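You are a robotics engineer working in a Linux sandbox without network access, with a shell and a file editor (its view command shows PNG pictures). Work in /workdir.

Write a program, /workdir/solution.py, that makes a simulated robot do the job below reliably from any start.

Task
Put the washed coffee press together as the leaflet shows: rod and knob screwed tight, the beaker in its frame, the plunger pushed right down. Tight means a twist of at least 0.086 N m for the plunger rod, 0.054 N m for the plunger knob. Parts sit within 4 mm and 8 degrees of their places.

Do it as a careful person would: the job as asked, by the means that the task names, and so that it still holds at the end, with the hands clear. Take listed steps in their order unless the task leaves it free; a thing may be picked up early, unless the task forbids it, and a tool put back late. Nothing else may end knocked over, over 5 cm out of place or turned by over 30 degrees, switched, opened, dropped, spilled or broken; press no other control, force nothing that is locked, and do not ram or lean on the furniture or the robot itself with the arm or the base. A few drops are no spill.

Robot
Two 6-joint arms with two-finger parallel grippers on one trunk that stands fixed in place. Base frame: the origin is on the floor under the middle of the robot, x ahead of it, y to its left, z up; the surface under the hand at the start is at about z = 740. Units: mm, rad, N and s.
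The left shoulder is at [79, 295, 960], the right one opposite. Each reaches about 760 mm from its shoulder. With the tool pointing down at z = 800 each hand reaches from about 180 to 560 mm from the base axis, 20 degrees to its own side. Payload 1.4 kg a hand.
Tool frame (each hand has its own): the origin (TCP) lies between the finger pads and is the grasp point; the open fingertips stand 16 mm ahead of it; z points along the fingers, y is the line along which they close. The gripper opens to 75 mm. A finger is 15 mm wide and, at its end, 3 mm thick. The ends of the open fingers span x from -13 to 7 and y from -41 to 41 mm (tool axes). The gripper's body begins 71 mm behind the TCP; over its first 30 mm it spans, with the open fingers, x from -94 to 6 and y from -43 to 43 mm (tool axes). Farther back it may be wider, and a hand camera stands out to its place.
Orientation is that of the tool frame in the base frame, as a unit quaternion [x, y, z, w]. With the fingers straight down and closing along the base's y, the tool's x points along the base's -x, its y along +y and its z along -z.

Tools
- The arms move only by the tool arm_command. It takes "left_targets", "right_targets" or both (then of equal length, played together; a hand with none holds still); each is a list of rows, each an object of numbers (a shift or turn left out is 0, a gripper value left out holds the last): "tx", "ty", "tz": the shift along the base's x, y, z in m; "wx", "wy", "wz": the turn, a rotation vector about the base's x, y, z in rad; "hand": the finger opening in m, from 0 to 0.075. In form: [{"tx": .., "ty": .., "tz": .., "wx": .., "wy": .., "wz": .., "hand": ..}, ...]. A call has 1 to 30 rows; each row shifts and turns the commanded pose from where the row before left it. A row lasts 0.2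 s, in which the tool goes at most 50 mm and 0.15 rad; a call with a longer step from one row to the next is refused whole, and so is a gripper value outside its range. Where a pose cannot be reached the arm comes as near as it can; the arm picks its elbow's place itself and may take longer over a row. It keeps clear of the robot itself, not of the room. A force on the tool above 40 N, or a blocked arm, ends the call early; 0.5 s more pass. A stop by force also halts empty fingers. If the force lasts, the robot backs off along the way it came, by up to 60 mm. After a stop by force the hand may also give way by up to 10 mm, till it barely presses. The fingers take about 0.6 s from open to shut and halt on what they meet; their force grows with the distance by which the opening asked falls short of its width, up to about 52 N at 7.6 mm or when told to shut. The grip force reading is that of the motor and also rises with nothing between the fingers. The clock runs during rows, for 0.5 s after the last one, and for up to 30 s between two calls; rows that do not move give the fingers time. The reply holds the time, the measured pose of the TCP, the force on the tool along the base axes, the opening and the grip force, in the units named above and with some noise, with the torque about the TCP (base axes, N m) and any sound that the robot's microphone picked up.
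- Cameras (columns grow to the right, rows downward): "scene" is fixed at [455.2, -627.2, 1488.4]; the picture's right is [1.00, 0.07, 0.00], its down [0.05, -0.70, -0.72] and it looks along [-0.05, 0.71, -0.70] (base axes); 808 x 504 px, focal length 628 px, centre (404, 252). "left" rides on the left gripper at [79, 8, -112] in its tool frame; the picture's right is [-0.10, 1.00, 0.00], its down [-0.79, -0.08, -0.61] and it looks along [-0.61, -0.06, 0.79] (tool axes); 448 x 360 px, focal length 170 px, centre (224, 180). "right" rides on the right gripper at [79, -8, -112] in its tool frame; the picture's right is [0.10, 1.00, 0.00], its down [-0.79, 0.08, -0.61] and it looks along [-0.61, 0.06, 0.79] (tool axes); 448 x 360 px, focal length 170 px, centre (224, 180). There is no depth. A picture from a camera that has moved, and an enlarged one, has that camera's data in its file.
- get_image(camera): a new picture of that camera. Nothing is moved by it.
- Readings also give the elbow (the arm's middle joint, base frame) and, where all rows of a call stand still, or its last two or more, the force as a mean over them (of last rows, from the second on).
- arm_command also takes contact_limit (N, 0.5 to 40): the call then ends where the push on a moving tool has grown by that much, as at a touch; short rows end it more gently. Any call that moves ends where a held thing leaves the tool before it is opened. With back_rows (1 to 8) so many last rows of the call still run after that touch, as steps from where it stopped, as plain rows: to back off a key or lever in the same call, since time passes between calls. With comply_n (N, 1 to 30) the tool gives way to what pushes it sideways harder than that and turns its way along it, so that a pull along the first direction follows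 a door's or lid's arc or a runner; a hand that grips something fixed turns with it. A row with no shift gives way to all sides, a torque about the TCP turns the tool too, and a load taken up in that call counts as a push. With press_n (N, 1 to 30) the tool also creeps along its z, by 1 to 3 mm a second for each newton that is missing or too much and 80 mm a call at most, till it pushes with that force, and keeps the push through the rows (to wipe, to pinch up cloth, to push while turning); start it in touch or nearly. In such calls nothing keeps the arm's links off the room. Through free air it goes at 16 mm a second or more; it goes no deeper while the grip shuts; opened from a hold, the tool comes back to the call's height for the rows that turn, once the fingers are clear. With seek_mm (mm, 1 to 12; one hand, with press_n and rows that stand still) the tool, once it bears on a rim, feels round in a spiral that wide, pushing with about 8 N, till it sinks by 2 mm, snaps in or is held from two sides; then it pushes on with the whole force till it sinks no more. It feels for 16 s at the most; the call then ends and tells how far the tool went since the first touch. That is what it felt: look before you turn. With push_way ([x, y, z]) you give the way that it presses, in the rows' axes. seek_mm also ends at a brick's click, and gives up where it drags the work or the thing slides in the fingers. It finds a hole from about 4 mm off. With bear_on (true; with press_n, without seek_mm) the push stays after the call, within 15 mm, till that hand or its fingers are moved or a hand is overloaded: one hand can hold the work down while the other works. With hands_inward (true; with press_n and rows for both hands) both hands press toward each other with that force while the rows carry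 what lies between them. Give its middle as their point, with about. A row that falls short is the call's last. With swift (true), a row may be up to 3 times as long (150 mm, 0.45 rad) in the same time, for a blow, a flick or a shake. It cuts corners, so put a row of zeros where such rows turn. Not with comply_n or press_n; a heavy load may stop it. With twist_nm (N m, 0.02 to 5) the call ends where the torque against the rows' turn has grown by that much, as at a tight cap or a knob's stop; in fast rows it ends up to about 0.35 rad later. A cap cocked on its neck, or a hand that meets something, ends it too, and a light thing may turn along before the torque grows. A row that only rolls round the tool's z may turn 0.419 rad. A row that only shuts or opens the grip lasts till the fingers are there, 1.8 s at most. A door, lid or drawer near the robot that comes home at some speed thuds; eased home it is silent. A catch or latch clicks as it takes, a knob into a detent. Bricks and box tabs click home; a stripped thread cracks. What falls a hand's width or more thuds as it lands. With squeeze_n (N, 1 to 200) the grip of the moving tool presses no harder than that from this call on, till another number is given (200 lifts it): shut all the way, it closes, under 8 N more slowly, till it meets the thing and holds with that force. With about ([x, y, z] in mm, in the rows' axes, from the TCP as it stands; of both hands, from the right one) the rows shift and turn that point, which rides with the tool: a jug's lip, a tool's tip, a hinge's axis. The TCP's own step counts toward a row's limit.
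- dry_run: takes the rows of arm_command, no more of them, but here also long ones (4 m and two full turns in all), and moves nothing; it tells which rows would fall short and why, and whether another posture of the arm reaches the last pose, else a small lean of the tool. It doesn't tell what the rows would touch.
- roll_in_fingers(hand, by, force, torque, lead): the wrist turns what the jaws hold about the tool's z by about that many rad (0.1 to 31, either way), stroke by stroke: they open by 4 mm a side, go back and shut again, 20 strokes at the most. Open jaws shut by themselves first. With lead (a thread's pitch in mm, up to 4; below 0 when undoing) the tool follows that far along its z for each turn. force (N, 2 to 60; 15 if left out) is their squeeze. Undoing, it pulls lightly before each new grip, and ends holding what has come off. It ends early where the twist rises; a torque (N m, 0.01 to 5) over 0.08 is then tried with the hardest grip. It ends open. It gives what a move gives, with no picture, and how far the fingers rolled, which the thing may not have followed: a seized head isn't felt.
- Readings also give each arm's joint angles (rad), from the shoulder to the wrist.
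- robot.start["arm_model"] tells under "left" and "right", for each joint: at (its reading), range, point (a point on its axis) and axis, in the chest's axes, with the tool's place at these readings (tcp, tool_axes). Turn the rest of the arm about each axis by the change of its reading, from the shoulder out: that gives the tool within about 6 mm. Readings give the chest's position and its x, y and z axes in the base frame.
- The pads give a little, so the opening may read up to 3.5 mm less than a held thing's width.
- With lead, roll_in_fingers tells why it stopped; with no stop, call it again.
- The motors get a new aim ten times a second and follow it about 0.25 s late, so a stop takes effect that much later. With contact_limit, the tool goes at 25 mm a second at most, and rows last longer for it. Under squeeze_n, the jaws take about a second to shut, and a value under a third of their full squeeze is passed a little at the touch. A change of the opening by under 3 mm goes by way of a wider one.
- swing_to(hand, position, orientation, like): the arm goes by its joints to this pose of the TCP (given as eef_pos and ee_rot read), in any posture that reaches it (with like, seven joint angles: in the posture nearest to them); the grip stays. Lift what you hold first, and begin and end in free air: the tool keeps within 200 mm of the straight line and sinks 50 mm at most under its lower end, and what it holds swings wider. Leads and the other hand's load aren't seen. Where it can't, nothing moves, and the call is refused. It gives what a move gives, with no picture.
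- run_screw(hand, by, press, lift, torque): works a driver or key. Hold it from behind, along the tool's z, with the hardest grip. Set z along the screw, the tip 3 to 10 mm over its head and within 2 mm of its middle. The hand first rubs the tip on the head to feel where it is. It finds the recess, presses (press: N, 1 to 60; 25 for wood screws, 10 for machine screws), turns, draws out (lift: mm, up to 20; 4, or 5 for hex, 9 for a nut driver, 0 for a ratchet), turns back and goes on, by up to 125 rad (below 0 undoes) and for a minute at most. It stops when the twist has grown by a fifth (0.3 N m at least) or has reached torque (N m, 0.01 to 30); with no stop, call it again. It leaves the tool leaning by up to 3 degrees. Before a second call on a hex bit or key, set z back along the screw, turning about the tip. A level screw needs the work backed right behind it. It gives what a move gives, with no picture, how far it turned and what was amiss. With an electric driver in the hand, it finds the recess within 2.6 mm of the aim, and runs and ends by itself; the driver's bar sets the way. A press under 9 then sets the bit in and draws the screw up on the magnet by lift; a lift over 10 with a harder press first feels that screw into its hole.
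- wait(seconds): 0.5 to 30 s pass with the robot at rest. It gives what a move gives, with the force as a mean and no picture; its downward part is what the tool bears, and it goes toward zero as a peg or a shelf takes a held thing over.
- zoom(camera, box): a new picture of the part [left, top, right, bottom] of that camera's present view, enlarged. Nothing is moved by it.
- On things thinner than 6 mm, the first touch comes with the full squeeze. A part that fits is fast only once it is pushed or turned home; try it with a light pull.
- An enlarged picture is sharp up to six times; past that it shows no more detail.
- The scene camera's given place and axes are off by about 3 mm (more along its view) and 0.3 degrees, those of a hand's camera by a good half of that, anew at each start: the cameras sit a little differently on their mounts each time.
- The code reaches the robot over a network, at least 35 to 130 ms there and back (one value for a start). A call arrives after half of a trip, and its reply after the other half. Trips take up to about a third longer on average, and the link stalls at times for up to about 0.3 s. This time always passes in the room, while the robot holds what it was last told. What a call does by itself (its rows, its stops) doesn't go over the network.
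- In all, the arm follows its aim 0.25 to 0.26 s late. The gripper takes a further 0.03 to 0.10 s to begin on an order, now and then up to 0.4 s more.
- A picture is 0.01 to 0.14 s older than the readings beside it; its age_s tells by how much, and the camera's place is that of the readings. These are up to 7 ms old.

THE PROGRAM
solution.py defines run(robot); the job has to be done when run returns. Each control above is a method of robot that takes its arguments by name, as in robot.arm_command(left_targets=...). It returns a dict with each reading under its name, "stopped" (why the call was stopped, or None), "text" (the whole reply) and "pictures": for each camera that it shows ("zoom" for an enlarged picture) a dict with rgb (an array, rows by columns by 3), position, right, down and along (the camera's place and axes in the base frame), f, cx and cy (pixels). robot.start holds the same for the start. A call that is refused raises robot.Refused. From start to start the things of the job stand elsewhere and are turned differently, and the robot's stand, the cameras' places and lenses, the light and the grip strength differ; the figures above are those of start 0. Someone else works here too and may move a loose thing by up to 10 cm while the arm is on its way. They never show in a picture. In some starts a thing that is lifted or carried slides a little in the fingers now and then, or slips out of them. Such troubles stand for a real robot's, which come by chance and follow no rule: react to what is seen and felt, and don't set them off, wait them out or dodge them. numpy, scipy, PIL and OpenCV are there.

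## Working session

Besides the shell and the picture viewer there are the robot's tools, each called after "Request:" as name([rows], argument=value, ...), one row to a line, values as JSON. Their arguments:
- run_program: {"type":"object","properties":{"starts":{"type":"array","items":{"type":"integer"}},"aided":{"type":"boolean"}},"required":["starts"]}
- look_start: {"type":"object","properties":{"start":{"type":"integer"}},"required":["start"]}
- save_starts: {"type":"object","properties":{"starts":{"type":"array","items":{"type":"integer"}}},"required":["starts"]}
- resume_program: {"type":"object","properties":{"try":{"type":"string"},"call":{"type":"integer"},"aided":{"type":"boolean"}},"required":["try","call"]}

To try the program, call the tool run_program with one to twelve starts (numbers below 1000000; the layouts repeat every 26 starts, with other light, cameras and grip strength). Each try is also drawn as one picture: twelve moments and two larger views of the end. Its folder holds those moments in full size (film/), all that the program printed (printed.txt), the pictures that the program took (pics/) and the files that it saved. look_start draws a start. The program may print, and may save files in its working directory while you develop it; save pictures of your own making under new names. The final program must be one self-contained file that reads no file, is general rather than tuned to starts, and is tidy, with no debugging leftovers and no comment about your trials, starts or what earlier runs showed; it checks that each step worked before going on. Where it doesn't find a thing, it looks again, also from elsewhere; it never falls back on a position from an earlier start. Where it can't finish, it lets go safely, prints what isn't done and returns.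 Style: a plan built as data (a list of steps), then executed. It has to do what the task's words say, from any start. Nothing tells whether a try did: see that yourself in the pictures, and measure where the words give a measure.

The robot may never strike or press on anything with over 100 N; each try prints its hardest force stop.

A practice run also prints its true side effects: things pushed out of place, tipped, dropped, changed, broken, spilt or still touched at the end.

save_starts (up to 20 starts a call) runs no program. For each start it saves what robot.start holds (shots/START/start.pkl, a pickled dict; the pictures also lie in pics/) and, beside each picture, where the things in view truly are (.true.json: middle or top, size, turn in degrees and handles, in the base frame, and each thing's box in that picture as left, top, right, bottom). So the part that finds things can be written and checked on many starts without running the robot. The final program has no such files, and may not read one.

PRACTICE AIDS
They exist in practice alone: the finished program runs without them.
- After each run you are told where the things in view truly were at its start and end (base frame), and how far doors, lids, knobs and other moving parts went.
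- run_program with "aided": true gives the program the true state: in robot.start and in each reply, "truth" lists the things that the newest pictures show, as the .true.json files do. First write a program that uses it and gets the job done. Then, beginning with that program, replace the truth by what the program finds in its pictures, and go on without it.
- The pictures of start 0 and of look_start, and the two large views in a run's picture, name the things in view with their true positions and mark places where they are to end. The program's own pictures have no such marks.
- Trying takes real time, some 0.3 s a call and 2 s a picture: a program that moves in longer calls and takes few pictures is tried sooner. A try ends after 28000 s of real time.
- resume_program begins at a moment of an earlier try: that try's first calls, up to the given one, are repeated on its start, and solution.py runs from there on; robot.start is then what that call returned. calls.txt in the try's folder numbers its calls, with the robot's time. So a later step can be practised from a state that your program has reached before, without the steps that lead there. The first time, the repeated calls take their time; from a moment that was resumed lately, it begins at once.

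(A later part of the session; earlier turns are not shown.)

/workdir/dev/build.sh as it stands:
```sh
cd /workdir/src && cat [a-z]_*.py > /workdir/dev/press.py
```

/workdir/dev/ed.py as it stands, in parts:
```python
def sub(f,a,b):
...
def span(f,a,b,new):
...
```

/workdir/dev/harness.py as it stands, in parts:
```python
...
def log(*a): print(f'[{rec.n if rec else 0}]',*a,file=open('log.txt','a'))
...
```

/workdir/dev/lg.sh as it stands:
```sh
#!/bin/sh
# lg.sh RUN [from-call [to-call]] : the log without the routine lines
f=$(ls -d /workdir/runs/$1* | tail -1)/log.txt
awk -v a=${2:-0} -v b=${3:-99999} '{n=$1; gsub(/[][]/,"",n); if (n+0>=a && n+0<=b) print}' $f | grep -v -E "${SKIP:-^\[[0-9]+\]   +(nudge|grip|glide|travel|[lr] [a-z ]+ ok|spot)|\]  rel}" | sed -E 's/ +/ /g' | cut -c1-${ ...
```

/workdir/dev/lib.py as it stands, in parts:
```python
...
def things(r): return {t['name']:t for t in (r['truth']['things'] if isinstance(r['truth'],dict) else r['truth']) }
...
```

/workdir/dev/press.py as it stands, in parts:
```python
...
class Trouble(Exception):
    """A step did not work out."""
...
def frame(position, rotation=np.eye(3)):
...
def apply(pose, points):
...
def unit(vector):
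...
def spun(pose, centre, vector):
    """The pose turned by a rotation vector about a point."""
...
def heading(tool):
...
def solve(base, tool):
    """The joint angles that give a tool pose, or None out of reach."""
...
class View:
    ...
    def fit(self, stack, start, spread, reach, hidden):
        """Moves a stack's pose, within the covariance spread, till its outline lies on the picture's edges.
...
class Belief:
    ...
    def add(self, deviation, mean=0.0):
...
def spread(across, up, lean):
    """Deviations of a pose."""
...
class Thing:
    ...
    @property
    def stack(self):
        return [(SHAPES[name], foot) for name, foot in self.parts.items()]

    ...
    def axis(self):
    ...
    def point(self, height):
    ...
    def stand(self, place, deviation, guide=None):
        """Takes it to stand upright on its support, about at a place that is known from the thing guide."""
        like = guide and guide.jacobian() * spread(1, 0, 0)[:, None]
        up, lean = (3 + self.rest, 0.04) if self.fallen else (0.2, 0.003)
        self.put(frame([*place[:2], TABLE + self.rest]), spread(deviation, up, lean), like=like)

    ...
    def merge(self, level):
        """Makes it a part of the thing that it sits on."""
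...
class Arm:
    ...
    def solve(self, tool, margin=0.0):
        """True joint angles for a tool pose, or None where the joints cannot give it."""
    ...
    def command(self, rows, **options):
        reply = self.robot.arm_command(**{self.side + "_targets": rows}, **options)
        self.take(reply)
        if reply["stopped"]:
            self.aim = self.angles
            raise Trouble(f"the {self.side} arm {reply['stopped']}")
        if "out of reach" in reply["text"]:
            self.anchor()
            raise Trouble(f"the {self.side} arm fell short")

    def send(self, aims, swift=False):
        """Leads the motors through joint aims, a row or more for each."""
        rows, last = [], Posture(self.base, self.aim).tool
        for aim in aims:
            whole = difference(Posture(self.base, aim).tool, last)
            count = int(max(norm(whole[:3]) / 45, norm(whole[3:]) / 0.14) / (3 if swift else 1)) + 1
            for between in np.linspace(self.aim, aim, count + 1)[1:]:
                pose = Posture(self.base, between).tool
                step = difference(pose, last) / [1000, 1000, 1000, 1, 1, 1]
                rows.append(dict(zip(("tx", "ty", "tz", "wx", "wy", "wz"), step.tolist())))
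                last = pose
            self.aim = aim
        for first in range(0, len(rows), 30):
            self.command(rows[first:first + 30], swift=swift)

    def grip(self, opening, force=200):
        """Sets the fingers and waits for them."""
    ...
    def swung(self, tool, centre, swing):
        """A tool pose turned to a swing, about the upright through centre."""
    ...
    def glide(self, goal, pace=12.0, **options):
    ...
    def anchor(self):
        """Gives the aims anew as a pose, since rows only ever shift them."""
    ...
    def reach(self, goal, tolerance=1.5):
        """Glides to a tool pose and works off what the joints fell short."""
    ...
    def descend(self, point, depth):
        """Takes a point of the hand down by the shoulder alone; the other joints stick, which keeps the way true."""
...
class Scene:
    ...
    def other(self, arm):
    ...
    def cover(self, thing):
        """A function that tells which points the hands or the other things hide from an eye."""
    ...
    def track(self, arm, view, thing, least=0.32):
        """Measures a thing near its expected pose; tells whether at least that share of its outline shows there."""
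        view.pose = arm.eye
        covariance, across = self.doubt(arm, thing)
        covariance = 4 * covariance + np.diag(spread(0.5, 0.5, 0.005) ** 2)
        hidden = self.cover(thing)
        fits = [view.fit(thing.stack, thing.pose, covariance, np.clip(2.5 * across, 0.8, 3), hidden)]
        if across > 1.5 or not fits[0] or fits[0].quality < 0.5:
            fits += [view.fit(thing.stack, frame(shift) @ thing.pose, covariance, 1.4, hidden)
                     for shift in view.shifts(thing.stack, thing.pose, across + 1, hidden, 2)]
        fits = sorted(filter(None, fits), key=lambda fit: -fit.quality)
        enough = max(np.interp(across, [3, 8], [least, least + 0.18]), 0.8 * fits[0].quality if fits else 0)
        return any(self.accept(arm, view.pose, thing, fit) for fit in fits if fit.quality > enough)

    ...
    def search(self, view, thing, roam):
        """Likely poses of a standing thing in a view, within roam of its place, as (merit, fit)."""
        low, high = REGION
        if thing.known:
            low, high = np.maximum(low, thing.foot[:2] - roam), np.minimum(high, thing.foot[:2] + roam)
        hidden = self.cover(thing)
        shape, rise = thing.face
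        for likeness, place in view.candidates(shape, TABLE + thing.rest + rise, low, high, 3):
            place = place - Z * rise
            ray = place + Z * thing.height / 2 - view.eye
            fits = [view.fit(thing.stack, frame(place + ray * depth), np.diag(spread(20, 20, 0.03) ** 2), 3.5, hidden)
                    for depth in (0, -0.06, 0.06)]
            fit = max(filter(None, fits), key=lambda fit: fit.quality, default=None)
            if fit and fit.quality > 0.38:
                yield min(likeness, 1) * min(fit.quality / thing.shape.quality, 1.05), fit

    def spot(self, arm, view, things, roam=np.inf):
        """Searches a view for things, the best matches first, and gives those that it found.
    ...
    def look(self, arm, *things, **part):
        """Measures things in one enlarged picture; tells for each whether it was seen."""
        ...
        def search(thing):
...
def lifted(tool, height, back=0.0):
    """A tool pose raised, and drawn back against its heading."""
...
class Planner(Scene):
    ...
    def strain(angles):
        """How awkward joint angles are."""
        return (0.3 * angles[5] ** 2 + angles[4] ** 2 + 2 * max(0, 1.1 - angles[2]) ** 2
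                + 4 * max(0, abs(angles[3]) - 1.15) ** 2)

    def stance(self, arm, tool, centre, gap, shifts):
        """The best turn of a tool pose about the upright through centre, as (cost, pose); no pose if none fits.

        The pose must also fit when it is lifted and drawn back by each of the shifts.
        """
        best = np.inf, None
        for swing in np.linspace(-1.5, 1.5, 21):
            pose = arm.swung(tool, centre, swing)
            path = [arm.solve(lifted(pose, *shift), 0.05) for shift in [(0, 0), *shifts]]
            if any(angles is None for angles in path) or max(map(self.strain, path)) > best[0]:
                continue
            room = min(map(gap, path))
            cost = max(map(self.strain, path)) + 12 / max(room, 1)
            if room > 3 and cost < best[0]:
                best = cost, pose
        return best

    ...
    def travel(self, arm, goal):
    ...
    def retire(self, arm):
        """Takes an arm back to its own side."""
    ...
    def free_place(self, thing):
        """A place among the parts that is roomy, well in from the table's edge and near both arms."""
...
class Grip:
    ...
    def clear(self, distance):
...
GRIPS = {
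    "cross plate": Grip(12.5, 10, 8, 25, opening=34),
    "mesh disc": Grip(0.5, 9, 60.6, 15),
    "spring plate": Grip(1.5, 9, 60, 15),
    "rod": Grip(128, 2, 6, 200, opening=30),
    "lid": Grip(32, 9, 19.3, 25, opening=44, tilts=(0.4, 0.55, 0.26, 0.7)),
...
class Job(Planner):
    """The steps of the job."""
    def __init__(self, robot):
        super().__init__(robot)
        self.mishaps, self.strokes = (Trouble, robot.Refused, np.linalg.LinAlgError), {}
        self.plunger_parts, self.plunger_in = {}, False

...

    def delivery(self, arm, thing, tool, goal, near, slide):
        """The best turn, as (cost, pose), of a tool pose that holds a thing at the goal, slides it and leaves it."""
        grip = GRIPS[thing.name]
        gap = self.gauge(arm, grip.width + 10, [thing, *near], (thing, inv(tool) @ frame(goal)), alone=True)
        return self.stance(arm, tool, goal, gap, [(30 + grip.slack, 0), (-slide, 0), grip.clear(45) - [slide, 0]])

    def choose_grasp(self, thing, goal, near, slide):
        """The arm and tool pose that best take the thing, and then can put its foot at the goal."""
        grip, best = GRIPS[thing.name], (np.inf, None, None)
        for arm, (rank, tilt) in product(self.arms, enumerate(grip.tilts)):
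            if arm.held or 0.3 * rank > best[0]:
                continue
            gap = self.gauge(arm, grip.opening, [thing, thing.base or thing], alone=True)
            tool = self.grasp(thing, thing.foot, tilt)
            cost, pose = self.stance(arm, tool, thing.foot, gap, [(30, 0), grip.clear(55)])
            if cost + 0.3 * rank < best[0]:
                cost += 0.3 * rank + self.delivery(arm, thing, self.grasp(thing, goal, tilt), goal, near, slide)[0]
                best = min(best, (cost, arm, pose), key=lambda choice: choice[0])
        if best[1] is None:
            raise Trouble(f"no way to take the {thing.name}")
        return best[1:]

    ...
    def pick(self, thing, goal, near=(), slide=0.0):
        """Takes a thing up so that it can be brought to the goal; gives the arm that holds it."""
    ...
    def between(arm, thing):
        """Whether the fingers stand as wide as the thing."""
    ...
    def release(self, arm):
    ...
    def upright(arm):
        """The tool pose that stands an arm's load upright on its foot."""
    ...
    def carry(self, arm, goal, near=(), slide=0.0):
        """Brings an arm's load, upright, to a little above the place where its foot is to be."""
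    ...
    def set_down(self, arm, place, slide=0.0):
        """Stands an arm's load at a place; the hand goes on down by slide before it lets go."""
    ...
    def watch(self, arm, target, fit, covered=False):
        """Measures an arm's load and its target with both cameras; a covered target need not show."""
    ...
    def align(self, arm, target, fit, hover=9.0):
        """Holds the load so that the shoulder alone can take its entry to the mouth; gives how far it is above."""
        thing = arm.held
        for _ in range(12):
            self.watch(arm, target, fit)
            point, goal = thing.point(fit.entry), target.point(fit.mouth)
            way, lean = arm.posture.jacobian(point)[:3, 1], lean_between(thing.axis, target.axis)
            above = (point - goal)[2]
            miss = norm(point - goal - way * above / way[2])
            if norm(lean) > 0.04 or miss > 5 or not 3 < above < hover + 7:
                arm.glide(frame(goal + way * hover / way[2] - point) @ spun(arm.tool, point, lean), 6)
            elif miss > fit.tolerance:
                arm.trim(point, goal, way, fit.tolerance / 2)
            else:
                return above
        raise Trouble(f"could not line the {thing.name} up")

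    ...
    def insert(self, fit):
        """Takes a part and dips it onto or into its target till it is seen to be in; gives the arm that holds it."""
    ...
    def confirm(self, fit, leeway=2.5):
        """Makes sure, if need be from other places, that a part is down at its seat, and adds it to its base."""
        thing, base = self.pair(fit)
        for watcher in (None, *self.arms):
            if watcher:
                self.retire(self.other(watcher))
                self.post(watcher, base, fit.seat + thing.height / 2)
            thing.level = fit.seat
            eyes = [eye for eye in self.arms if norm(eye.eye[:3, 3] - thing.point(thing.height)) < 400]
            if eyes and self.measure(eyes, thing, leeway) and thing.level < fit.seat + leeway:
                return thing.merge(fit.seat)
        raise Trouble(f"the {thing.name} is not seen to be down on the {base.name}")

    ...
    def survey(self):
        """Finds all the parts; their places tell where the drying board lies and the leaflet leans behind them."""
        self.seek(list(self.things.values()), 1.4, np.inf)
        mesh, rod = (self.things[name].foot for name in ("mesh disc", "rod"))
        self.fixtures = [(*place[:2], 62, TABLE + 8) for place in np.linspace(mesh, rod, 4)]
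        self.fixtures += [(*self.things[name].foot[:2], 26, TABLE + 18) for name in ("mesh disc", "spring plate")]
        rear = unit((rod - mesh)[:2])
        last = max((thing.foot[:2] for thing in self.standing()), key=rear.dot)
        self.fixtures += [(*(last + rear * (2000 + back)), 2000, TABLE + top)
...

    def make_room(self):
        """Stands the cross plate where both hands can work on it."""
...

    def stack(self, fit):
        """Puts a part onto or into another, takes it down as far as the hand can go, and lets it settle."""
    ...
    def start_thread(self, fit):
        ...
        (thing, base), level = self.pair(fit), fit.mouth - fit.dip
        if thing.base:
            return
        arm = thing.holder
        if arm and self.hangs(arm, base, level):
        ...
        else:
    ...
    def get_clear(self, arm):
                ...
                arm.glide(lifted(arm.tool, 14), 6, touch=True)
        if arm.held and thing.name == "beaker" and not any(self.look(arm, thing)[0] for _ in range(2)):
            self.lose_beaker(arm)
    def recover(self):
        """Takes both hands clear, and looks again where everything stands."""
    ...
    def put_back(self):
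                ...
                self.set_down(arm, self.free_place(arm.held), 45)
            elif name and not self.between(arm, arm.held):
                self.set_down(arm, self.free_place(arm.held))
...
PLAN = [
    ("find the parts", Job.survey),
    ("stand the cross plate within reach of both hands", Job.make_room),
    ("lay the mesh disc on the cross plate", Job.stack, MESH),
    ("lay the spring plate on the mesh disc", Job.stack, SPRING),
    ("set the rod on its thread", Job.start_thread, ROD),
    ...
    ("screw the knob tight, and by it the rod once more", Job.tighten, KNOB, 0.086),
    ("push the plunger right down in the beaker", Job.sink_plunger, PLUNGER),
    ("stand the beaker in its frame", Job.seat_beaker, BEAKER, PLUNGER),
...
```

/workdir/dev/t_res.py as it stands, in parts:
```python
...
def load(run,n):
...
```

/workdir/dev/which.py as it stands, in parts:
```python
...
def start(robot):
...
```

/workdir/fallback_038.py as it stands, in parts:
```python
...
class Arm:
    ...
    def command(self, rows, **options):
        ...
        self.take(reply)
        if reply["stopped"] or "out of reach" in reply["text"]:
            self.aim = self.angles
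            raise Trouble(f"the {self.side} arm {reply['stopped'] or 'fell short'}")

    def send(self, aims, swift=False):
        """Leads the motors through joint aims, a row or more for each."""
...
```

```bash
cd /workdir; cp -r src src_old9; cat dev/ed.py; cat src/c_vision.py
```

```text
def sub(f,a,b):
    f='/workdir/'+f; s=open(f).read(); assert s.count(a)==1,(f,a,s.count(a)); open(f,'w').write(s.replace(a,b))
def span(f,a,b,new):
    f='/workdir/'+f; s=open(f).read(); assert s.count(a)==1,(f,a,s.count(a)); i=s.index(a); j=s.index(b,i+1) if b else len(s); open(f,'w').write(s[:i]+new+s[j:])
A,B,C,D,E,F,G,H,Z=['src/'+n+'.py' for n in 'a_geometry b_shapes c_vision d_belief e_arm f_scene g_plan h_job z_run'.split()]
# ---------------------------------------------------------------- reading pictures

Fit = namedtuple("Fit", "pose covariance quality points weights")


def warmth(rgb):
    """Red over blue: high on wood, low on steel, and the same in shadow."""
    smooth = cv2.GaussianBlur(rgb.astype(np.float32), (0, 0), 0.8) + 8
    return np.log(smooth[..., 0] / smooth[..., 2])


def wood_tone(rgb):
    """Warmth and brightness of the table's wood in a camera's picture."""
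    values = warmth(rgb)
    wood = (values > 0.3) & (values < 0.9)
    if wood.mean() < 0.01:
        return 0.55, 120.0
    tone = np.percentile(values[wood], 70)
    return tone, np.median(rgb.mean(2)[wood & (abs(values - tone) < 0.06)])


def grain(image):
    """The cosine and sine of twice the direction across the edges at each pixel; small where there is no edge."""
    dx, dy = cv2.Sobel(image, -1, 1, 0) / 8, cv2.Sobel(image, -1, 0, 1) / 8
    xx, yy, xy = (cv2.GaussianBlur(p.sum(2), (0, 0), 0.8) for p in (dx * dx, dy * dy, dx * dy))
    return np.array([xx - yy, 2 * xy]) / (xx + yy + 0.035 ** 2)


class View:
    """A picture, and the pose from which it is believed to be taken."""

    def __init__(self, picture, pose, tone):
        wood, light = tone
        self.pose, self.focal = pose, picture["f"]
        self.centre = np.array([picture["cx"], picture["cy"]]) - 0.5
        self.rgb = picture["rgb"]
        smooth = cv2.GaussianBlur(self.rgb.astype(np.float32), (0, 0), 0.6)
        bright, self.cool = smooth.mean(2) / light, wood - warmth(self.rgb)
        self.grey = np.clip((self.cool - 0.08) / 0.3, 0, 1)
        self.dark = np.clip((0.62 - bright) / 0.2, 0, 1)
        self.colour = np.dstack([bright, 2 * (smooth[..., 0] - np.exp(wood - 0.5) * smooth[..., 2]) / light])
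        self.rough = np.dstack([0.3 * np.minimum(bright, 1.2), np.clip(self.cool / 0.5, 0, 1)])
        self.inside = np.ones(bright.shape)

    @property
    def eye(self):
        return self.pose[:3, 3]

    def project(self, points):
        local = (np.asarray(points, float) - self.eye) @ self.pose[:3, :3]
        return self.centre + self.focal * local[..., :2] / np.maximum(local[..., 2:], 1)

    @staticmethod
    def sample(image, pixels):
        pixels = pixels.astype(np.float32)
        return cv2.remap(image.astype(np.float32), pixels[..., 0], pixels[..., 1], cv2.INTER_LINEAR)

    def likeness(self, shape, foot, xs, ys):
        """How well an upright shape's marks match, for each place on a grid."""
        step, result = xs[1] - xs[0], 1.0
        marks = [mark for mark in shape.marks if mark[3] != "wood" or foot < TABLE + 60]
        for height, inner, outer, look, poor, good in marks:
            pixels = self.project(np.stack(np.broadcast_arrays(xs[None], ys[:, None], foot + height), -1))
            inside = self.sample(self.inside, pixels)
            span = np.arange(-int(outer / step) - 2, int(outer / step) + 3) * step
            radius, angle = np.hypot(span, span[:, None]), np.arctan2(span[:, None], span)
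            ring = np.clip(1 + np.minimum(radius - inner, outer - radius) / step, 0, 1)

            def mean(image, weight=1.0):
                kernel = (ring * weight / ring.sum()).astype(np.float32)
                return cv2.filter2D(image, -1, kernel, borderType=cv2.BORDER_CONSTANT)

            if look == "rim":
                cosine, sine = grain(self.sample(self.colour, pixels)) * cv2.erode(inside, np.ones((5, 5)))
                share = mean(cosine, np.cos(2 * angle)) + mean(sine, np.sin(2 * angle))
            else:
                mask = self.sample(self.grey if look in ("grey", "wood") else self.dark, pixels)
                share = mean((1 - mask if look in ("wood", "lit") else mask) * inside)
            share = (share / np.maximum(mean(inside), 0.75) - poor) / (good - poor)
            result = result * np.clip(np.minimum(share, 0.9 + 0.1 * share), 0, None)
        return result ** (1 / len(marks))

    def candidates(self, shape, foot, low, high, count):
        """The best places, with their likeness, for an upright shape within a rectangle."""
        step, pad = 1.5, 34
        xs, ys = (np.arange(a - pad * step, b + pad * step, step) for a, b in zip(low, high))
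        score = cv2.GaussianBlur(self.likeness(shape, foot, xs, ys).astype(np.float32), (0, 0), 0.7)
        score, xs, ys = score[pad:-pad, pad:-pad], xs[pad:-pad], ys[pad:-pad]
        for _ in range(count):
            row, column = np.unravel_index(score.argmax(), score.shape)
            if score[row, column] < 0.45:
                return
            yield float(score[row, column]), np.array([xs[column], ys[row], foot])
            score[np.hypot(xs - xs[column], ys[:, None] - ys[row]) < 20] = 0

    def outline(self, stack, pose, hidden):
        """Points and directions, in its own frame, along the edges that a stack of shapes turns to the eye."""
        eye, points, tangents, solids = apply(inv(pose), self.eye), [], [], []

        def circle(centre, radius, u=X, v=Y):
            angle = np.linspace(0, 2 * np.pi, int(14 + 2.4 * radius), endpoint=False)[:, None]
            points.append(centre + radius * (np.cos(angle) * u + np.sin(angle) * v))
            tangents.append(np.cos(angle) * v - np.sin(angle) * u)

        for shape, foot in stack:
            solids += [(a, b, foot + low, foot + high) for a, b, low, high in shape.solids]
            for radius, height in shape.rings:
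                circle(Z * (foot + height), radius)
            for (radius, low, high), side in product(shape.walls, (1, -1)):
                angle = np.arctan2(eye[1], eye[0]) + side * np.arccos(min(1, radius / np.hypot(*eye[:2])))
                heights = foot + np.linspace(low, high, int(4 + (high - low) / 2.5))[:, None]
                points.append([radius * np.cos(angle), radius * np.sin(angle), 0] + heights * Z)
                tangents.append(0 * heights + Z)
            if shape.ball:
                radius, centre = shape.ball[0], Z * (foot + shape.ball[1])
                ray = eye - centre
                sine, across = radius / norm(ray), unit(np.cross(ray, [0.01, 0, 1]))
                for u in (across, np.cross(unit(ray), across)):
                    circle(centre + ray * sine ** 2, radius * np.sqrt(1 - sine ** 2), u, np.cross(unit(ray), u))
            if shape.holes:
                count, pitch, radius, height = shape.holes
                angles = np.linspace(0, 2 * np.pi, 96, endpoint=False)
                tracks = apply(pose, [np.c_[out * np.cos(angles), out * np.sin(angles), 0 * angles + foot + height]
                                      for out in pitch + radius * np.array([0, -1.4, 1.3])])
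                middle, inner, outer = self.sample(self.colour, self.project(tracks))
                odd = np.minimum(norm(middle - inner, axis=1), norm(middle - outer, axis=1))
                phase = np.angle(np.exp(1j * count * angles) @ (odd * ~hidden(tracks[0], self.eye)))
                for angle in (phase + 2 * np.pi * np.arange(count)) / count:
                    circle(np.array([pitch * np.cos(angle), pitch * np.sin(angle), foot + height]), radius)
        points, tangents = np.vstack(points), np.vstack(tangents)
        free = ~hidden_by_solids(solids, points, eye, -0.1)
        return points[free], tangents[free]

    def shifts(self, stack, pose, deviation, hidden, count):
        """The shifts across the view, of about that deviation, that best lay a stack's outline on edges."""
        points, tangents = self.outline(stack, pose, hidden)
        points, tangents = apply(pose, points), tangents @ pose[:3, :3].T
        seen = ~hidden(points, self.eye)
        if seen.sum() < 12:
            return
        points, tangents = points[seen], tangents[seen]
        step = np.median((points - self.eye) @ self.pose[:3, 2]) / self.focal
        scale = min(1, 1.3 * step)
        image = grain(cv2.resize(self.colour, None, fx=scale, fy=scale, interpolation=cv2.INTER_AREA))
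        along = unit(self.project(points + 0.1 * tangents) - self.project(points)) @ [1j, 1]
        reach = int(np.clip(3 * deviation, 4, 30) * scale / step)
        grid = np.mgrid[-reach:reach + 1, -reach:reach + 1].reshape(2, -1).T
        pixels = (self.project(points) + 0.5) * scale - 0.5 + grid[:, None]
        score = self.sample(image[0], pixels) @ (along ** 2).real - self.sample(image[1], pixels) @ (along ** 2).imag
        grid = grid * step / scale
        score = score / len(points) - 0.01 * (norm(grid, axis=1) / deviation) ** 2
        for _ in range(count):
            best = grid[score.argmax()]
            yield self.pose[:3, :2] @ best
            score[norm(grid - best, axis=1) < 2.5] = -np.inf

    def edges(self, points, tangents, reach, image):
        """For each outline point: its normal in the picture, the distance to the nearest edge, and a weight."""
        pixels = self.project(points)
        along = unit(self.project(points + 0.1 * tangents) - pixels)
        normal = along[:, ::-1] * [1, -1]
        step = max(0.5, reach / 4)
        offsets = np.arange(-12, 13) * step
        line = pixels[:, None] + offsets[:, None] * normal[:, None]
        profile = sum(self.sample(image, line + k * along[:, None]) for k in (-1.2, 0, 1.2)) / 3
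        slope = norm(profile[:, 2:] - profile[:, :-2], axis=2)
        usual = max(0.04, 0.4 * np.percentile(slope.max(1), 70))
        before, here, after = slope[:, :-2], slope[:, 1:-1], slope[:, 2:]
        distance = offsets[2:-2] + step / 2 * (before - after) / np.minimum(before - 2 * here + after, -1e-9)
        peak = (here > before) & (here >= after)
        weight = peak * here ** 2 / (here ** 2 + usual ** 2) * np.exp(-0.5 * np.minimum(abs(distance) / reach, 9) ** 2)
        best = np.arange(len(points)), weight.argmax(1)
        return normal, np.where(peak[best], distance[best], 0), weight[best]

    def fit(self, stack, start, spread, reach, hidden):
        """Moves a stack's pose, within the covariance spread, till its outline lies on the picture's edges.

        Edges are sought reach mm from the outline at first; hidden tells which points other things cover.
        """
        pose, prior = start, inv(spread)
        for index, span in enumerate(np.r_[reach, np.geomspace(reach, 0.2, int(4 + 2.5 * np.log(reach / 0.2))), 0.2]):
            if index % 3 == 0:
                local, directions = self.outline(stack, pose, hidden)
                pixels = self.project(apply(pose, local))
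                seen = ((pixels > 4) & (pixels < np.array(self.inside.shape[::-1]) - 5)).all(1)
                total = (len(local) + seen.sum()) / 2
                seen &= ~hidden(apply(pose, local), self.eye)
                local, directions = local[seen], directions[seen]
                if len(local) < max(12, 0.15 * total):
                    return None
            points = apply(pose, local)
            ahead = (points - self.eye) @ self.pose[:3, :3]
            width = max(0.7, span * self.focal / max(np.median(ahead[:, 2]), 1))
            normal, error, weight = self.edges(points, directions @ pose[:3, :3].T, width,
                                               self.rough if span > 1.5 else self.colour)
            gradient = np.c_[normal, -(normal * ahead[:, :2]).sum(1) / ahead[:, 2]] * self.focal / ahead[:, 2:]
            gradient = gradient @ self.pose[:3, :3].T
            jacobian = np.c_[gradient, np.cross(points - pose[:3, 3], gradient)] / width
            information = jacobian.T @ (jacobian * weight[:, None])
            pull = jacobian.T @ (weight * error / width)
            last, pose = pose, moved(pose, np.linalg.solve(information + prior, pull - prior @ difference(pose, start)))
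        covariance = inv(information / 4 + np.diag(1 / np.square([40, 40, 40, .5, .5, .5])))
        quality = weight.sum() / max(len(weight), 0.35 * total)
        return Fit(moved(last, covariance @ pull / 4), covariance, quality, points, weight)
```

```bash
cd /workdir/dev; python3 - <<'E'
from ed import *
sub(G,"+ 2 * max(0, 1.1 - angles[2]) ** 2","+ 10 * max(0, 1.15 - angles[2]) ** 2")
span(G,"    def stance(self","            path = [arm.solve(lifted",'''    def stance(self, arm, tool, centre, gap, shifts, headings=()):
        """The best turn of a tool pose about the upright through centre, as (cost, pose); no pose if none fits.

        The pose must also fit when it is lifted and drawn back by each of the shifts, and have one of the headings,
        if there are any.
        """
        best, poses = (np.inf, None), [spun(tool, centre, Z * (yaw - heading(tool))) for yaw in headings]
        for pose in poses or [arm.swung(tool, centre, swing) for swing in np.linspace(-1.5, 1.5, 21)]:
''')
span(E,'''        if reply["stopped"]:''','''    def send(''','''        if reply["stopped"] or "out of reach" in reply["text"]:
            self.anchor()
            raise Trouble(f"the {self.side} arm {reply['stopped'] or 'fell short'}")

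''')
sub(D,"(3 + self.rest, 0.04) if self.fallen","(3 + self.rest, 0.08) if self.fallen")
sub(F,'''        hidden = self.cover(thing)
        shape, rise = thing.face
''','''        hidden, prior = self.cover(thing), np.diag(spread(20, 20, 0.12 if thing.fallen else 0.03) ** 2)
        shape, rise = thing.face
''')
sub(F,'''            fits = [view.fit(thing.stack, frame(place + ray * depth), np.diag(spread(20, 20, 0.03) ** 2), 3.5, hidden)
                    for depth in (0, -0.06, 0.06)]
''','''            fits = [view.fit(thing.stack, frame(place + ray * depth), prior, 3.5, hidden) for depth in (0, -0.06, 0.06)]
''')
sub(H,'''        for _ in range(12):
            self.watch(arm, target, fit)''','''        for round_ in range(12):
            self.watch(arm, target, fit)''')
sub(H,"or miss > 5 or not","or miss > 4 + round_ or not")
sub(H,'''            if watcher:
                self.retire(self.other(watcher))
''','''            if watcher:
                base.stand(base.foot, 4, base)
                self.retire(self.other(watcher))
''')
sub(H,'''            if thing.base:
                thing.merge(thing.level)
        if self.fixtures''','''            if thing.base and thing.fallen:
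                thing.base = None
                thing.stand(thing.foot, 30)
            elif thing.base:
                thing.merge(thing.level)
        if self.fixtures''')
sub(H,'''    def delivery(self''','''    def headings(self, thing):
        """The headings, if it matters, at which the fingers hold a disc best.

        They close level across one that lies aslant, and in steps of 30 degrees from the drying board's line on
        one that lies there, where they find its rim widest.
        """
        if GRIPS[thing.name].height > 5 or thing.fallen and norm(thing.axis[:2]) < 0.06:
            return []
        if thing.fallen:
            return np.arctan2(*thing.axis[1::-1]) + np.add.outer([0, np.pi], [-0.3, 0, 0.3]).ravel()
        return self.board + np.arange(12) * np.pi / 6

    def delivery(self''')
sub(H,"cost, pose = self.stance(arm, tool, thing.foot, gap, [(30, 0), grip.clear(55)])","cost, pose = self.stance(arm, tool, thing.foot, gap, [(30, 0), grip.clear(55)], self.headings(thing))")
sub(H,"self.plunger_parts, self.plunger_in = {}, False","self.board, self.plunger_parts, self.plunger_in = 0.0, {}, False")
sub(H,'''        rear = unit((rod - mesh)[:2])
''','''        rear, self.board = unit((rod - mesh)[:2]), np.arctan2(*(rod - mesh)[1::-1])
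''')
span(H,"    def make_room(self","    def stack(self",'''    def make_room(self, name, reach):
        """Stands a part where both hands can work on it, unless it is within reach of the nearer shoulder."""
        thing = self.things[name]
        place, distance = self.free_place(thing), min(norm((thing.foot - arm.base)[:2]) for arm in self.arms)
        if thing.holder or distance > reach and (thing.fallen or norm(place - thing.foot) > 1):
            self.set_down(self.pick(thing, place), place)

''')
sub(H,"elif name and not self.between(arm, arm.held):",'''elif name == "plunger" and not arm.held.base or name and not self.between(arm, arm.held):''')
sub(Z,"Job.make_room),",'''Job.make_room, "cross plate", 0),''')
sub(Z,'''    ("push the plunger right down''','''    ("bring the beaker nearer if it stands far off", Job.make_room, "beaker", 670),
    ("push the plunger right down''')
E
sh build.sh; grep -n "heading(tool)" press.py; sed -n '/def put_back/,/def attempt/p' press.py
```

```text
77:def heading(tool):
782:        return (heading(tool) - np.arctan2(*(centre - self.base)[1::-1]) + np.pi) % (2 * np.pi) - np.pi
1129:        best, poses = (np.inf, None), [spun(tool, centre, Z * (yaw - heading(tool))) for yaw in headings]
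    def put_back(self):
        """Puts down what has slid in the fingers, or may have slid far, so that it can be gripped anew."""
        for arm in self.arms:
            name = arm.held and arm.held.name
            if name == "beaker":
                self.set_down(arm, arm.held.origin)
            elif name == "hanging plunger":
                self.set_down(arm, self.free_place(arm.held), 45)
            elif name == "plunger" and not arm.held.base or name and not self.between(arm, arm.held):
                self.set_down(arm, self.free_place(arm.held))

    def attempt(self, step, arguments):
```

```bash
cd /workdir/dev; python3 - <<'E'
from ed import *
sub(H,'''        if arm.held and thing.name == "beaker" and not any(''','''        if arm.held and self.plunger_in and not any(''')
E
sh build.sh; grep -n "plunger_in" press.py; cd ..; SKIP='nudge| ok ' dev/lg.sh 044_start139 108 170 | head -70
```

```text
1341:        self.board, self.plunger_parts, self.plunger_in = 0.0, {}, False
1793:        self.plunger_in = True
1797:        if not self.plunger_in:
1813:        arm.held, self.plunger_in, beaker.parts, beaker.fallen = plunger, False, {"beaker": 0.0}, True
1828:        if arm.held and self.plunger_in and not any(self.look(arm, thing)[0] for _ in range(2)):
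[108] STOP stopped in row 17 (left hand): the held thing left the tool; the commanded pose is now the measured one
[108] TEXT heard: thud
[108] TROUBLE the left arm stopped in row 17 (left hand): the held thing left the tool; the commanded pose is now the measured one ['stack', 'insert', 'present', 'carry',
[108] RECOVER
[110] grip l 37.4 -> 37.5
[112] grip r 44.0 -> 44.1
[114] TROUBLE something is in the way of the left arm ['_run_code', '<module>', 'recover', 'seek', 'travel', 'follow']
[116] travel l [290. -36.5 854.9] miss [-0.1 -0.4 -0.1 -0.1 0.1 0.4]
[117] l spring NO q0.32 n310 s-1.0 sd1.9 
[117] level spring plate False 3.2 [300.2 -50.5]
[120] travel r [287.7 -62.3 856.6] miss [ 3.5 -0.1 1.4 0.5 -0.6 -0.1]
[121] r spring NO q0.29 n316 s-1.0 sd1.9 
[121] level spring plate False 3.2 [301.9 -49.5]
[121] TROUBLE the spring plate is not seen to be down on the cross plate ['_run_module_as_main', '_run_code', '<module>', 'stack', 'confirm']
[121] RECOVER
[123] grip l 55.5 -> 55.7
[125] grip r 62.1 -> 62.2
[128] travel l [ 310. 140. 1010.] miss [ 0.1 -0.3 1.3 0.4 0.3 -0.1]
[129] l cross NO q0.29 n444 s-1.0 sd2.7 
[129] spot l [('lid', 383, -80, 1.1)]
[130] l cross NO - sd1.8 
[130] l lid NO - sd0.2 
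[130] l knob NO - sd0.4 
[130] l frame NO - sd0.3 
[130] l beaker NO - sd0.3 
[130] spot l []
[130] spot l []
[133] travel r [ 310. -140. 1010.] miss [-1.2 0.2 -0.4 -0.3 0.2 0.2]
[134] r cross NO - sd2.9 
[134] r rod NO - sd2.6 
[134] spot r [('lid', 383, -81, 1.8)]
[134] spot r [('frame', 478, -258, 1.0), ('knob', 416, -362, 0.9), ('beaker', 315, -266, 1.0)]
[135] r cross NO q0.28 n452 s-1.0 sd1.8 
[135] r knob NO - sd0.2 
[135] r frame NO - sd0.2 
[135] r beaker NO - sd0.2 
[135] spot r [('lid', 383, -81, 2.9)]
[135] spot r []
[138] travel l [ 340. 200. 1010.] miss [ 0.6 -0.4 0.9 0.1 -0. -0.2]
[139] l cross NO q0.28 n193 s-1.0 sd2.9 
[139] l beaker NO - sd0.4 
[139] spot l [('lid', 383, -81, 3.9), ('frame', 478, -258, 1.8)]
[139] spot l [('rod', 528, 75, 1.0)]
[140] l cross NO - sd1.8 
[140] l rod NO - sd0.3 
[140] l lid NO - sd0.2 
[140] l knob NO - sd0.3 
[140] l frame NO - sd0.2 
[140] l beaker NO - sd0.4 
[140] spot l []
[140] spot l []
[143] travel r [ 340. -200. 1010.] miss [-0.8 2.9 0.2 0.1 -0.2 0.5]
[144] r cross NO - sd2.6 
[144] r rod NO - sd3.0 
[144] r lid NO - sd2.4 
[144] r knob NO - sd2.4 
[144] r beaker NO - sd0.7 
[144] spot r [('frame', 477, -258, 2.8)]
[144] spot r []
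[145] r cross NO - sd1.9 
[145] r knob NO - sd0.3 
[145] r frame NO - sd0.2 
[145] r beaker NO - sd0.3 
[145] spot r [('lid', 383, -81, 4.9)]
[145] spot r []
[148] travel l [ 480. 130. 1080.] miss [ 1.3 2.8 0.5 0.1 -0.1 0.1]
[149] l cross NO - sd2.9 
[149] l beaker NO - sd0.5 
[149] spot l [('rod', 528, 75, 2.1), ('frame', 478, -258, 3.6)]
[149] spot l []
```

```bash
cd /workdir/dev; cat > t_lean.py <<'E'
from t_res import *
import os
for n in range(129,200):
    if not os.path.exists(f'/workdir/runs/044_start139/s{n:04d}.pkl'): continue
    job,arm,v=load('044_start139',n); t=job.things['spring plate']; c=job.things['cross plate']
    c.parts.pop('spring plate',None); t.base=None; t.fallen=True; t.rest=6; t.merit=0; t.stand(c.foot,30)
    fs=list(job.search(v,t,130)); r=job.spot(arm,v,[t],130)
    print(n,arm.side,[(round(float(m),2),round(float(f.quality),2),f.pose[:3,3].round().tolist(),f.pose[:2,2].round(2).tolist()) for m,f in fs],r and (t.foot,t.axis[:2]))
E
python3 t_lean.py; cat ../runs/044_start139/printed.txt; ls ../runs/044_start139 | grep -v -E '^[rsv][0-9]{4}' | tr '\n' ' '
```

```text
129 left [(0.83, 0.64, [348.0, -25.0, 740.0], [0.02, -0.11])] (array([347.23, -25.34, 740.7 ]), array([ 0.02, -0.09]))
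130 left [] []
134 right [] []
135 right [(0.88, 0.6, [346.0, -20.0, 745.0], [0.03, -0.11])] (array([345.31, -20.81, 745.37]), array([ 0.02, -0.09]))
139 left [] []
140 left [] []
144 right [] []
145 right [(0.9, 0.58, [345.0, -22.0, 746.0], [0.01, -0.12])] (array([345.11, -22.13, 746.9 ]), array([ 0.01, -0.1 ]))
149 left [] []
150 left [] []
154 right [] []
155 right [] []
159 left [] []
160 left [] []
164 right [] []
165 right [(0.76, 0.6, [345.0, -23.0, 747.0], [0.03, -0.12])] (array([344.31, -23.28, 747.59]), array([ 0.02, -0.09]))
169 left [(0.91, 0.62, [347.0, -25.0, 743.0], [0.03, -0.11])] (array([346.89, -24.78, 743.24]), array([ 0.02, -0.09]))
170 left [] []
174 right [] []
175 right [(0.97, 0.61, [346.0, -21.0, 745.0], [0.03, -0.12])] (array([345.91, -21.57, 745.6 ]), array([ 0.03, -0.09]))
179 left [] []
180 left [] []
184 right [] []
185 right [] []
189 left [(0.44, 0.44, [385.0, -155.0, 727.0], [-0.18, -0.55])] []
190 left [] []
194 right [] []
195 right [(0.69, 0.54, [345.0, -18.0, 740.0], [0.02, -0.11])] (array([345.18, -19.45, 741.86]), array([ 0.01, -0.09]))
199 left [] []
[573] step 3 the spring plate is not seen to be down on the cross plate
calls.txt film film.png log.txt pics printed.txt solution.py step0.pkl step1.pkl step2.pkl step3.pkl 
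```

```bash
cd /workdir/dev; cat > x_head.py <<'E'
import harness as H, hooks
from harness import log
from press import *
import press as P
def experiment(job):
    own=Job.headings; base=job.things['cross plate']; goal=base.point(18); parity=int(job.robot.start['left_eef_pos'][0]*10)
    for name in ('mesh disc','spring plate'):
        t=job.things[name]
        for k in range(4):
            off=(k+parity)%2*np.pi/12
            Job.headings=lambda s,th:s.board+off+np.arange(12)*np.pi/6
            try:
                arm=job.pick(t,goal,[base]); back=arm.tool; origin=t.origin
                w=arm.opening
                for _ in range(2):
                    job.carry(arm,goal,[base]); job.travel(arm,back)
                job.look(arm,t)
                log('EXP',name,'off %.0f'%np.degrees(off),arm.side,'tilt %.2f'%np.arccos(-back[2,2]),w,arm.opening,apply(t.local,Z*GRIPS[name].height))
                arm.reach(frame(origin+Z*3-t.foot)@job.upright(arm)); arm.descend(t.foot,4)
                job.release(arm); t.rest=18; t.stand(origin,2); arm.glide(lifted(arm.tool,45))
            except job.mishaps as e:
                log('EXP DROP',name,'off %.0f'%np.degrees(off),e); Job.headings=own
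                with suppress(*job.mishaps): job.recover()
                break
    Job.headings=own
def run(robot):
    label,step,*a=P.PLAN[1]; done=[]
    def first(job,*a):
        step(job,*a)
        if not done: done.append(1); experiment(job)
    P.PLAN[1]=(label,first,*a)
    H.run(robot)
E
cat > ../solution.py <<'E'
import sys; sys.path.insert(0,'/workdir/dev')
from x_head import run
E
python3 sim.py '[0]'
```

```text
0/0 15s cr:l0.26 [462, 413] me:r0.26 sp:r0.40 ro:l0.26 sw3.0 li:r0.55 kn:r0.26 sw3.0 [457, 398] pl:r1.25 be:r1.22
1/0 15s cr:r0.26 [405, 411] me:l0.26 sp:l0.40 ro:l0.70 sw3.0 li:r0.55 kn:r0.26 sw3.0 [391, 409] pl:r0.55 be:r1.22
2/0 17s cr:r0.26 [509, 318] me:r0.26 sp:r0.40 ro:l0.55 sw3.0 li:r0.55 kn:r0.26 sw3.0 [505, 300] pl:r0.55 be:r1.18
3/0 15s [415, 425] me:l0.26 sp:l0.55 ro:l0.55 sw3.0 li:l0.55 kn:r0.26 sw3.0 [397, 425] pl:r0.90 be:r1.18
4/0 13s [443, 415] me:l0.26 sp:l0.55 ro:l0.26 sw3.0 li:l0.55 kn:r0.26 sw3.0 [426, 414] pl:r0.55 be:r1.22
5/0 17s cr:r0.26 [438, 360] me:l0.26 sp:l0.40 ro:l0.55 sw3.0 li:r0.55 kn:r0.26 sw3.0 [425, 358] pl:r0.55 be:l1.22
6/0 15s cr:r0.26 [462, 413] me:l0.26 sp:l0.40 ro:l0.40 sw3.0 li:r0.55 kn:r0.26 sw3.0 [448, 408] pl:r0.55 be:r1.18
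7/0 12s cr:l0.55 [385, 469] me:l0.26 sp:l0.40 ro:l0.55 sw3.0 li:r0.55 kn:l0.26 sw3.0 [368, 466] pl:r0.55 be:r1.18
8/0 8s cr:l0.26 [496, 500] me:l0.26 sp:l0.40 ro:l0.70 sw3.0 li:l0.70 kn:r0.40 sw2.7 [480, 495] pl:r0.55 be:r1.18
9/0 12s cr:r0.26 [531, 469] me:r0.26 sp:r0.40 ro:l0.55 sw3.0 li:r0.55 kn:r0.40 sw3.0 [524, 454] pl:r0.55 be:l1.22
10/0 12s cr:l0.26 [458, 463] me:l0.26 sp:l0.40 ro:l0.70 sw3.0 li:r0.55 kn:r0.40 sw3.0 [443, 457] pl:r0.70 be:r1.22
11/0 13s cr:r0.26 [389, 452] me:l0.26 sp:l0.40 ro:l0.26 sw3.0 li:r0.55 kn:r0.26 sw3.0 [374, 448] pl:r0.55 be:l1.18
12/0 12s cr:l0.26 [439, 423] me:l0.26 sp:l0.40 ro:l0.55 sw3.0 li:l0.55 kn:r0.26 sw3.0 [422, 421] pl:r1.10 be:r1.18
13 of 13
```

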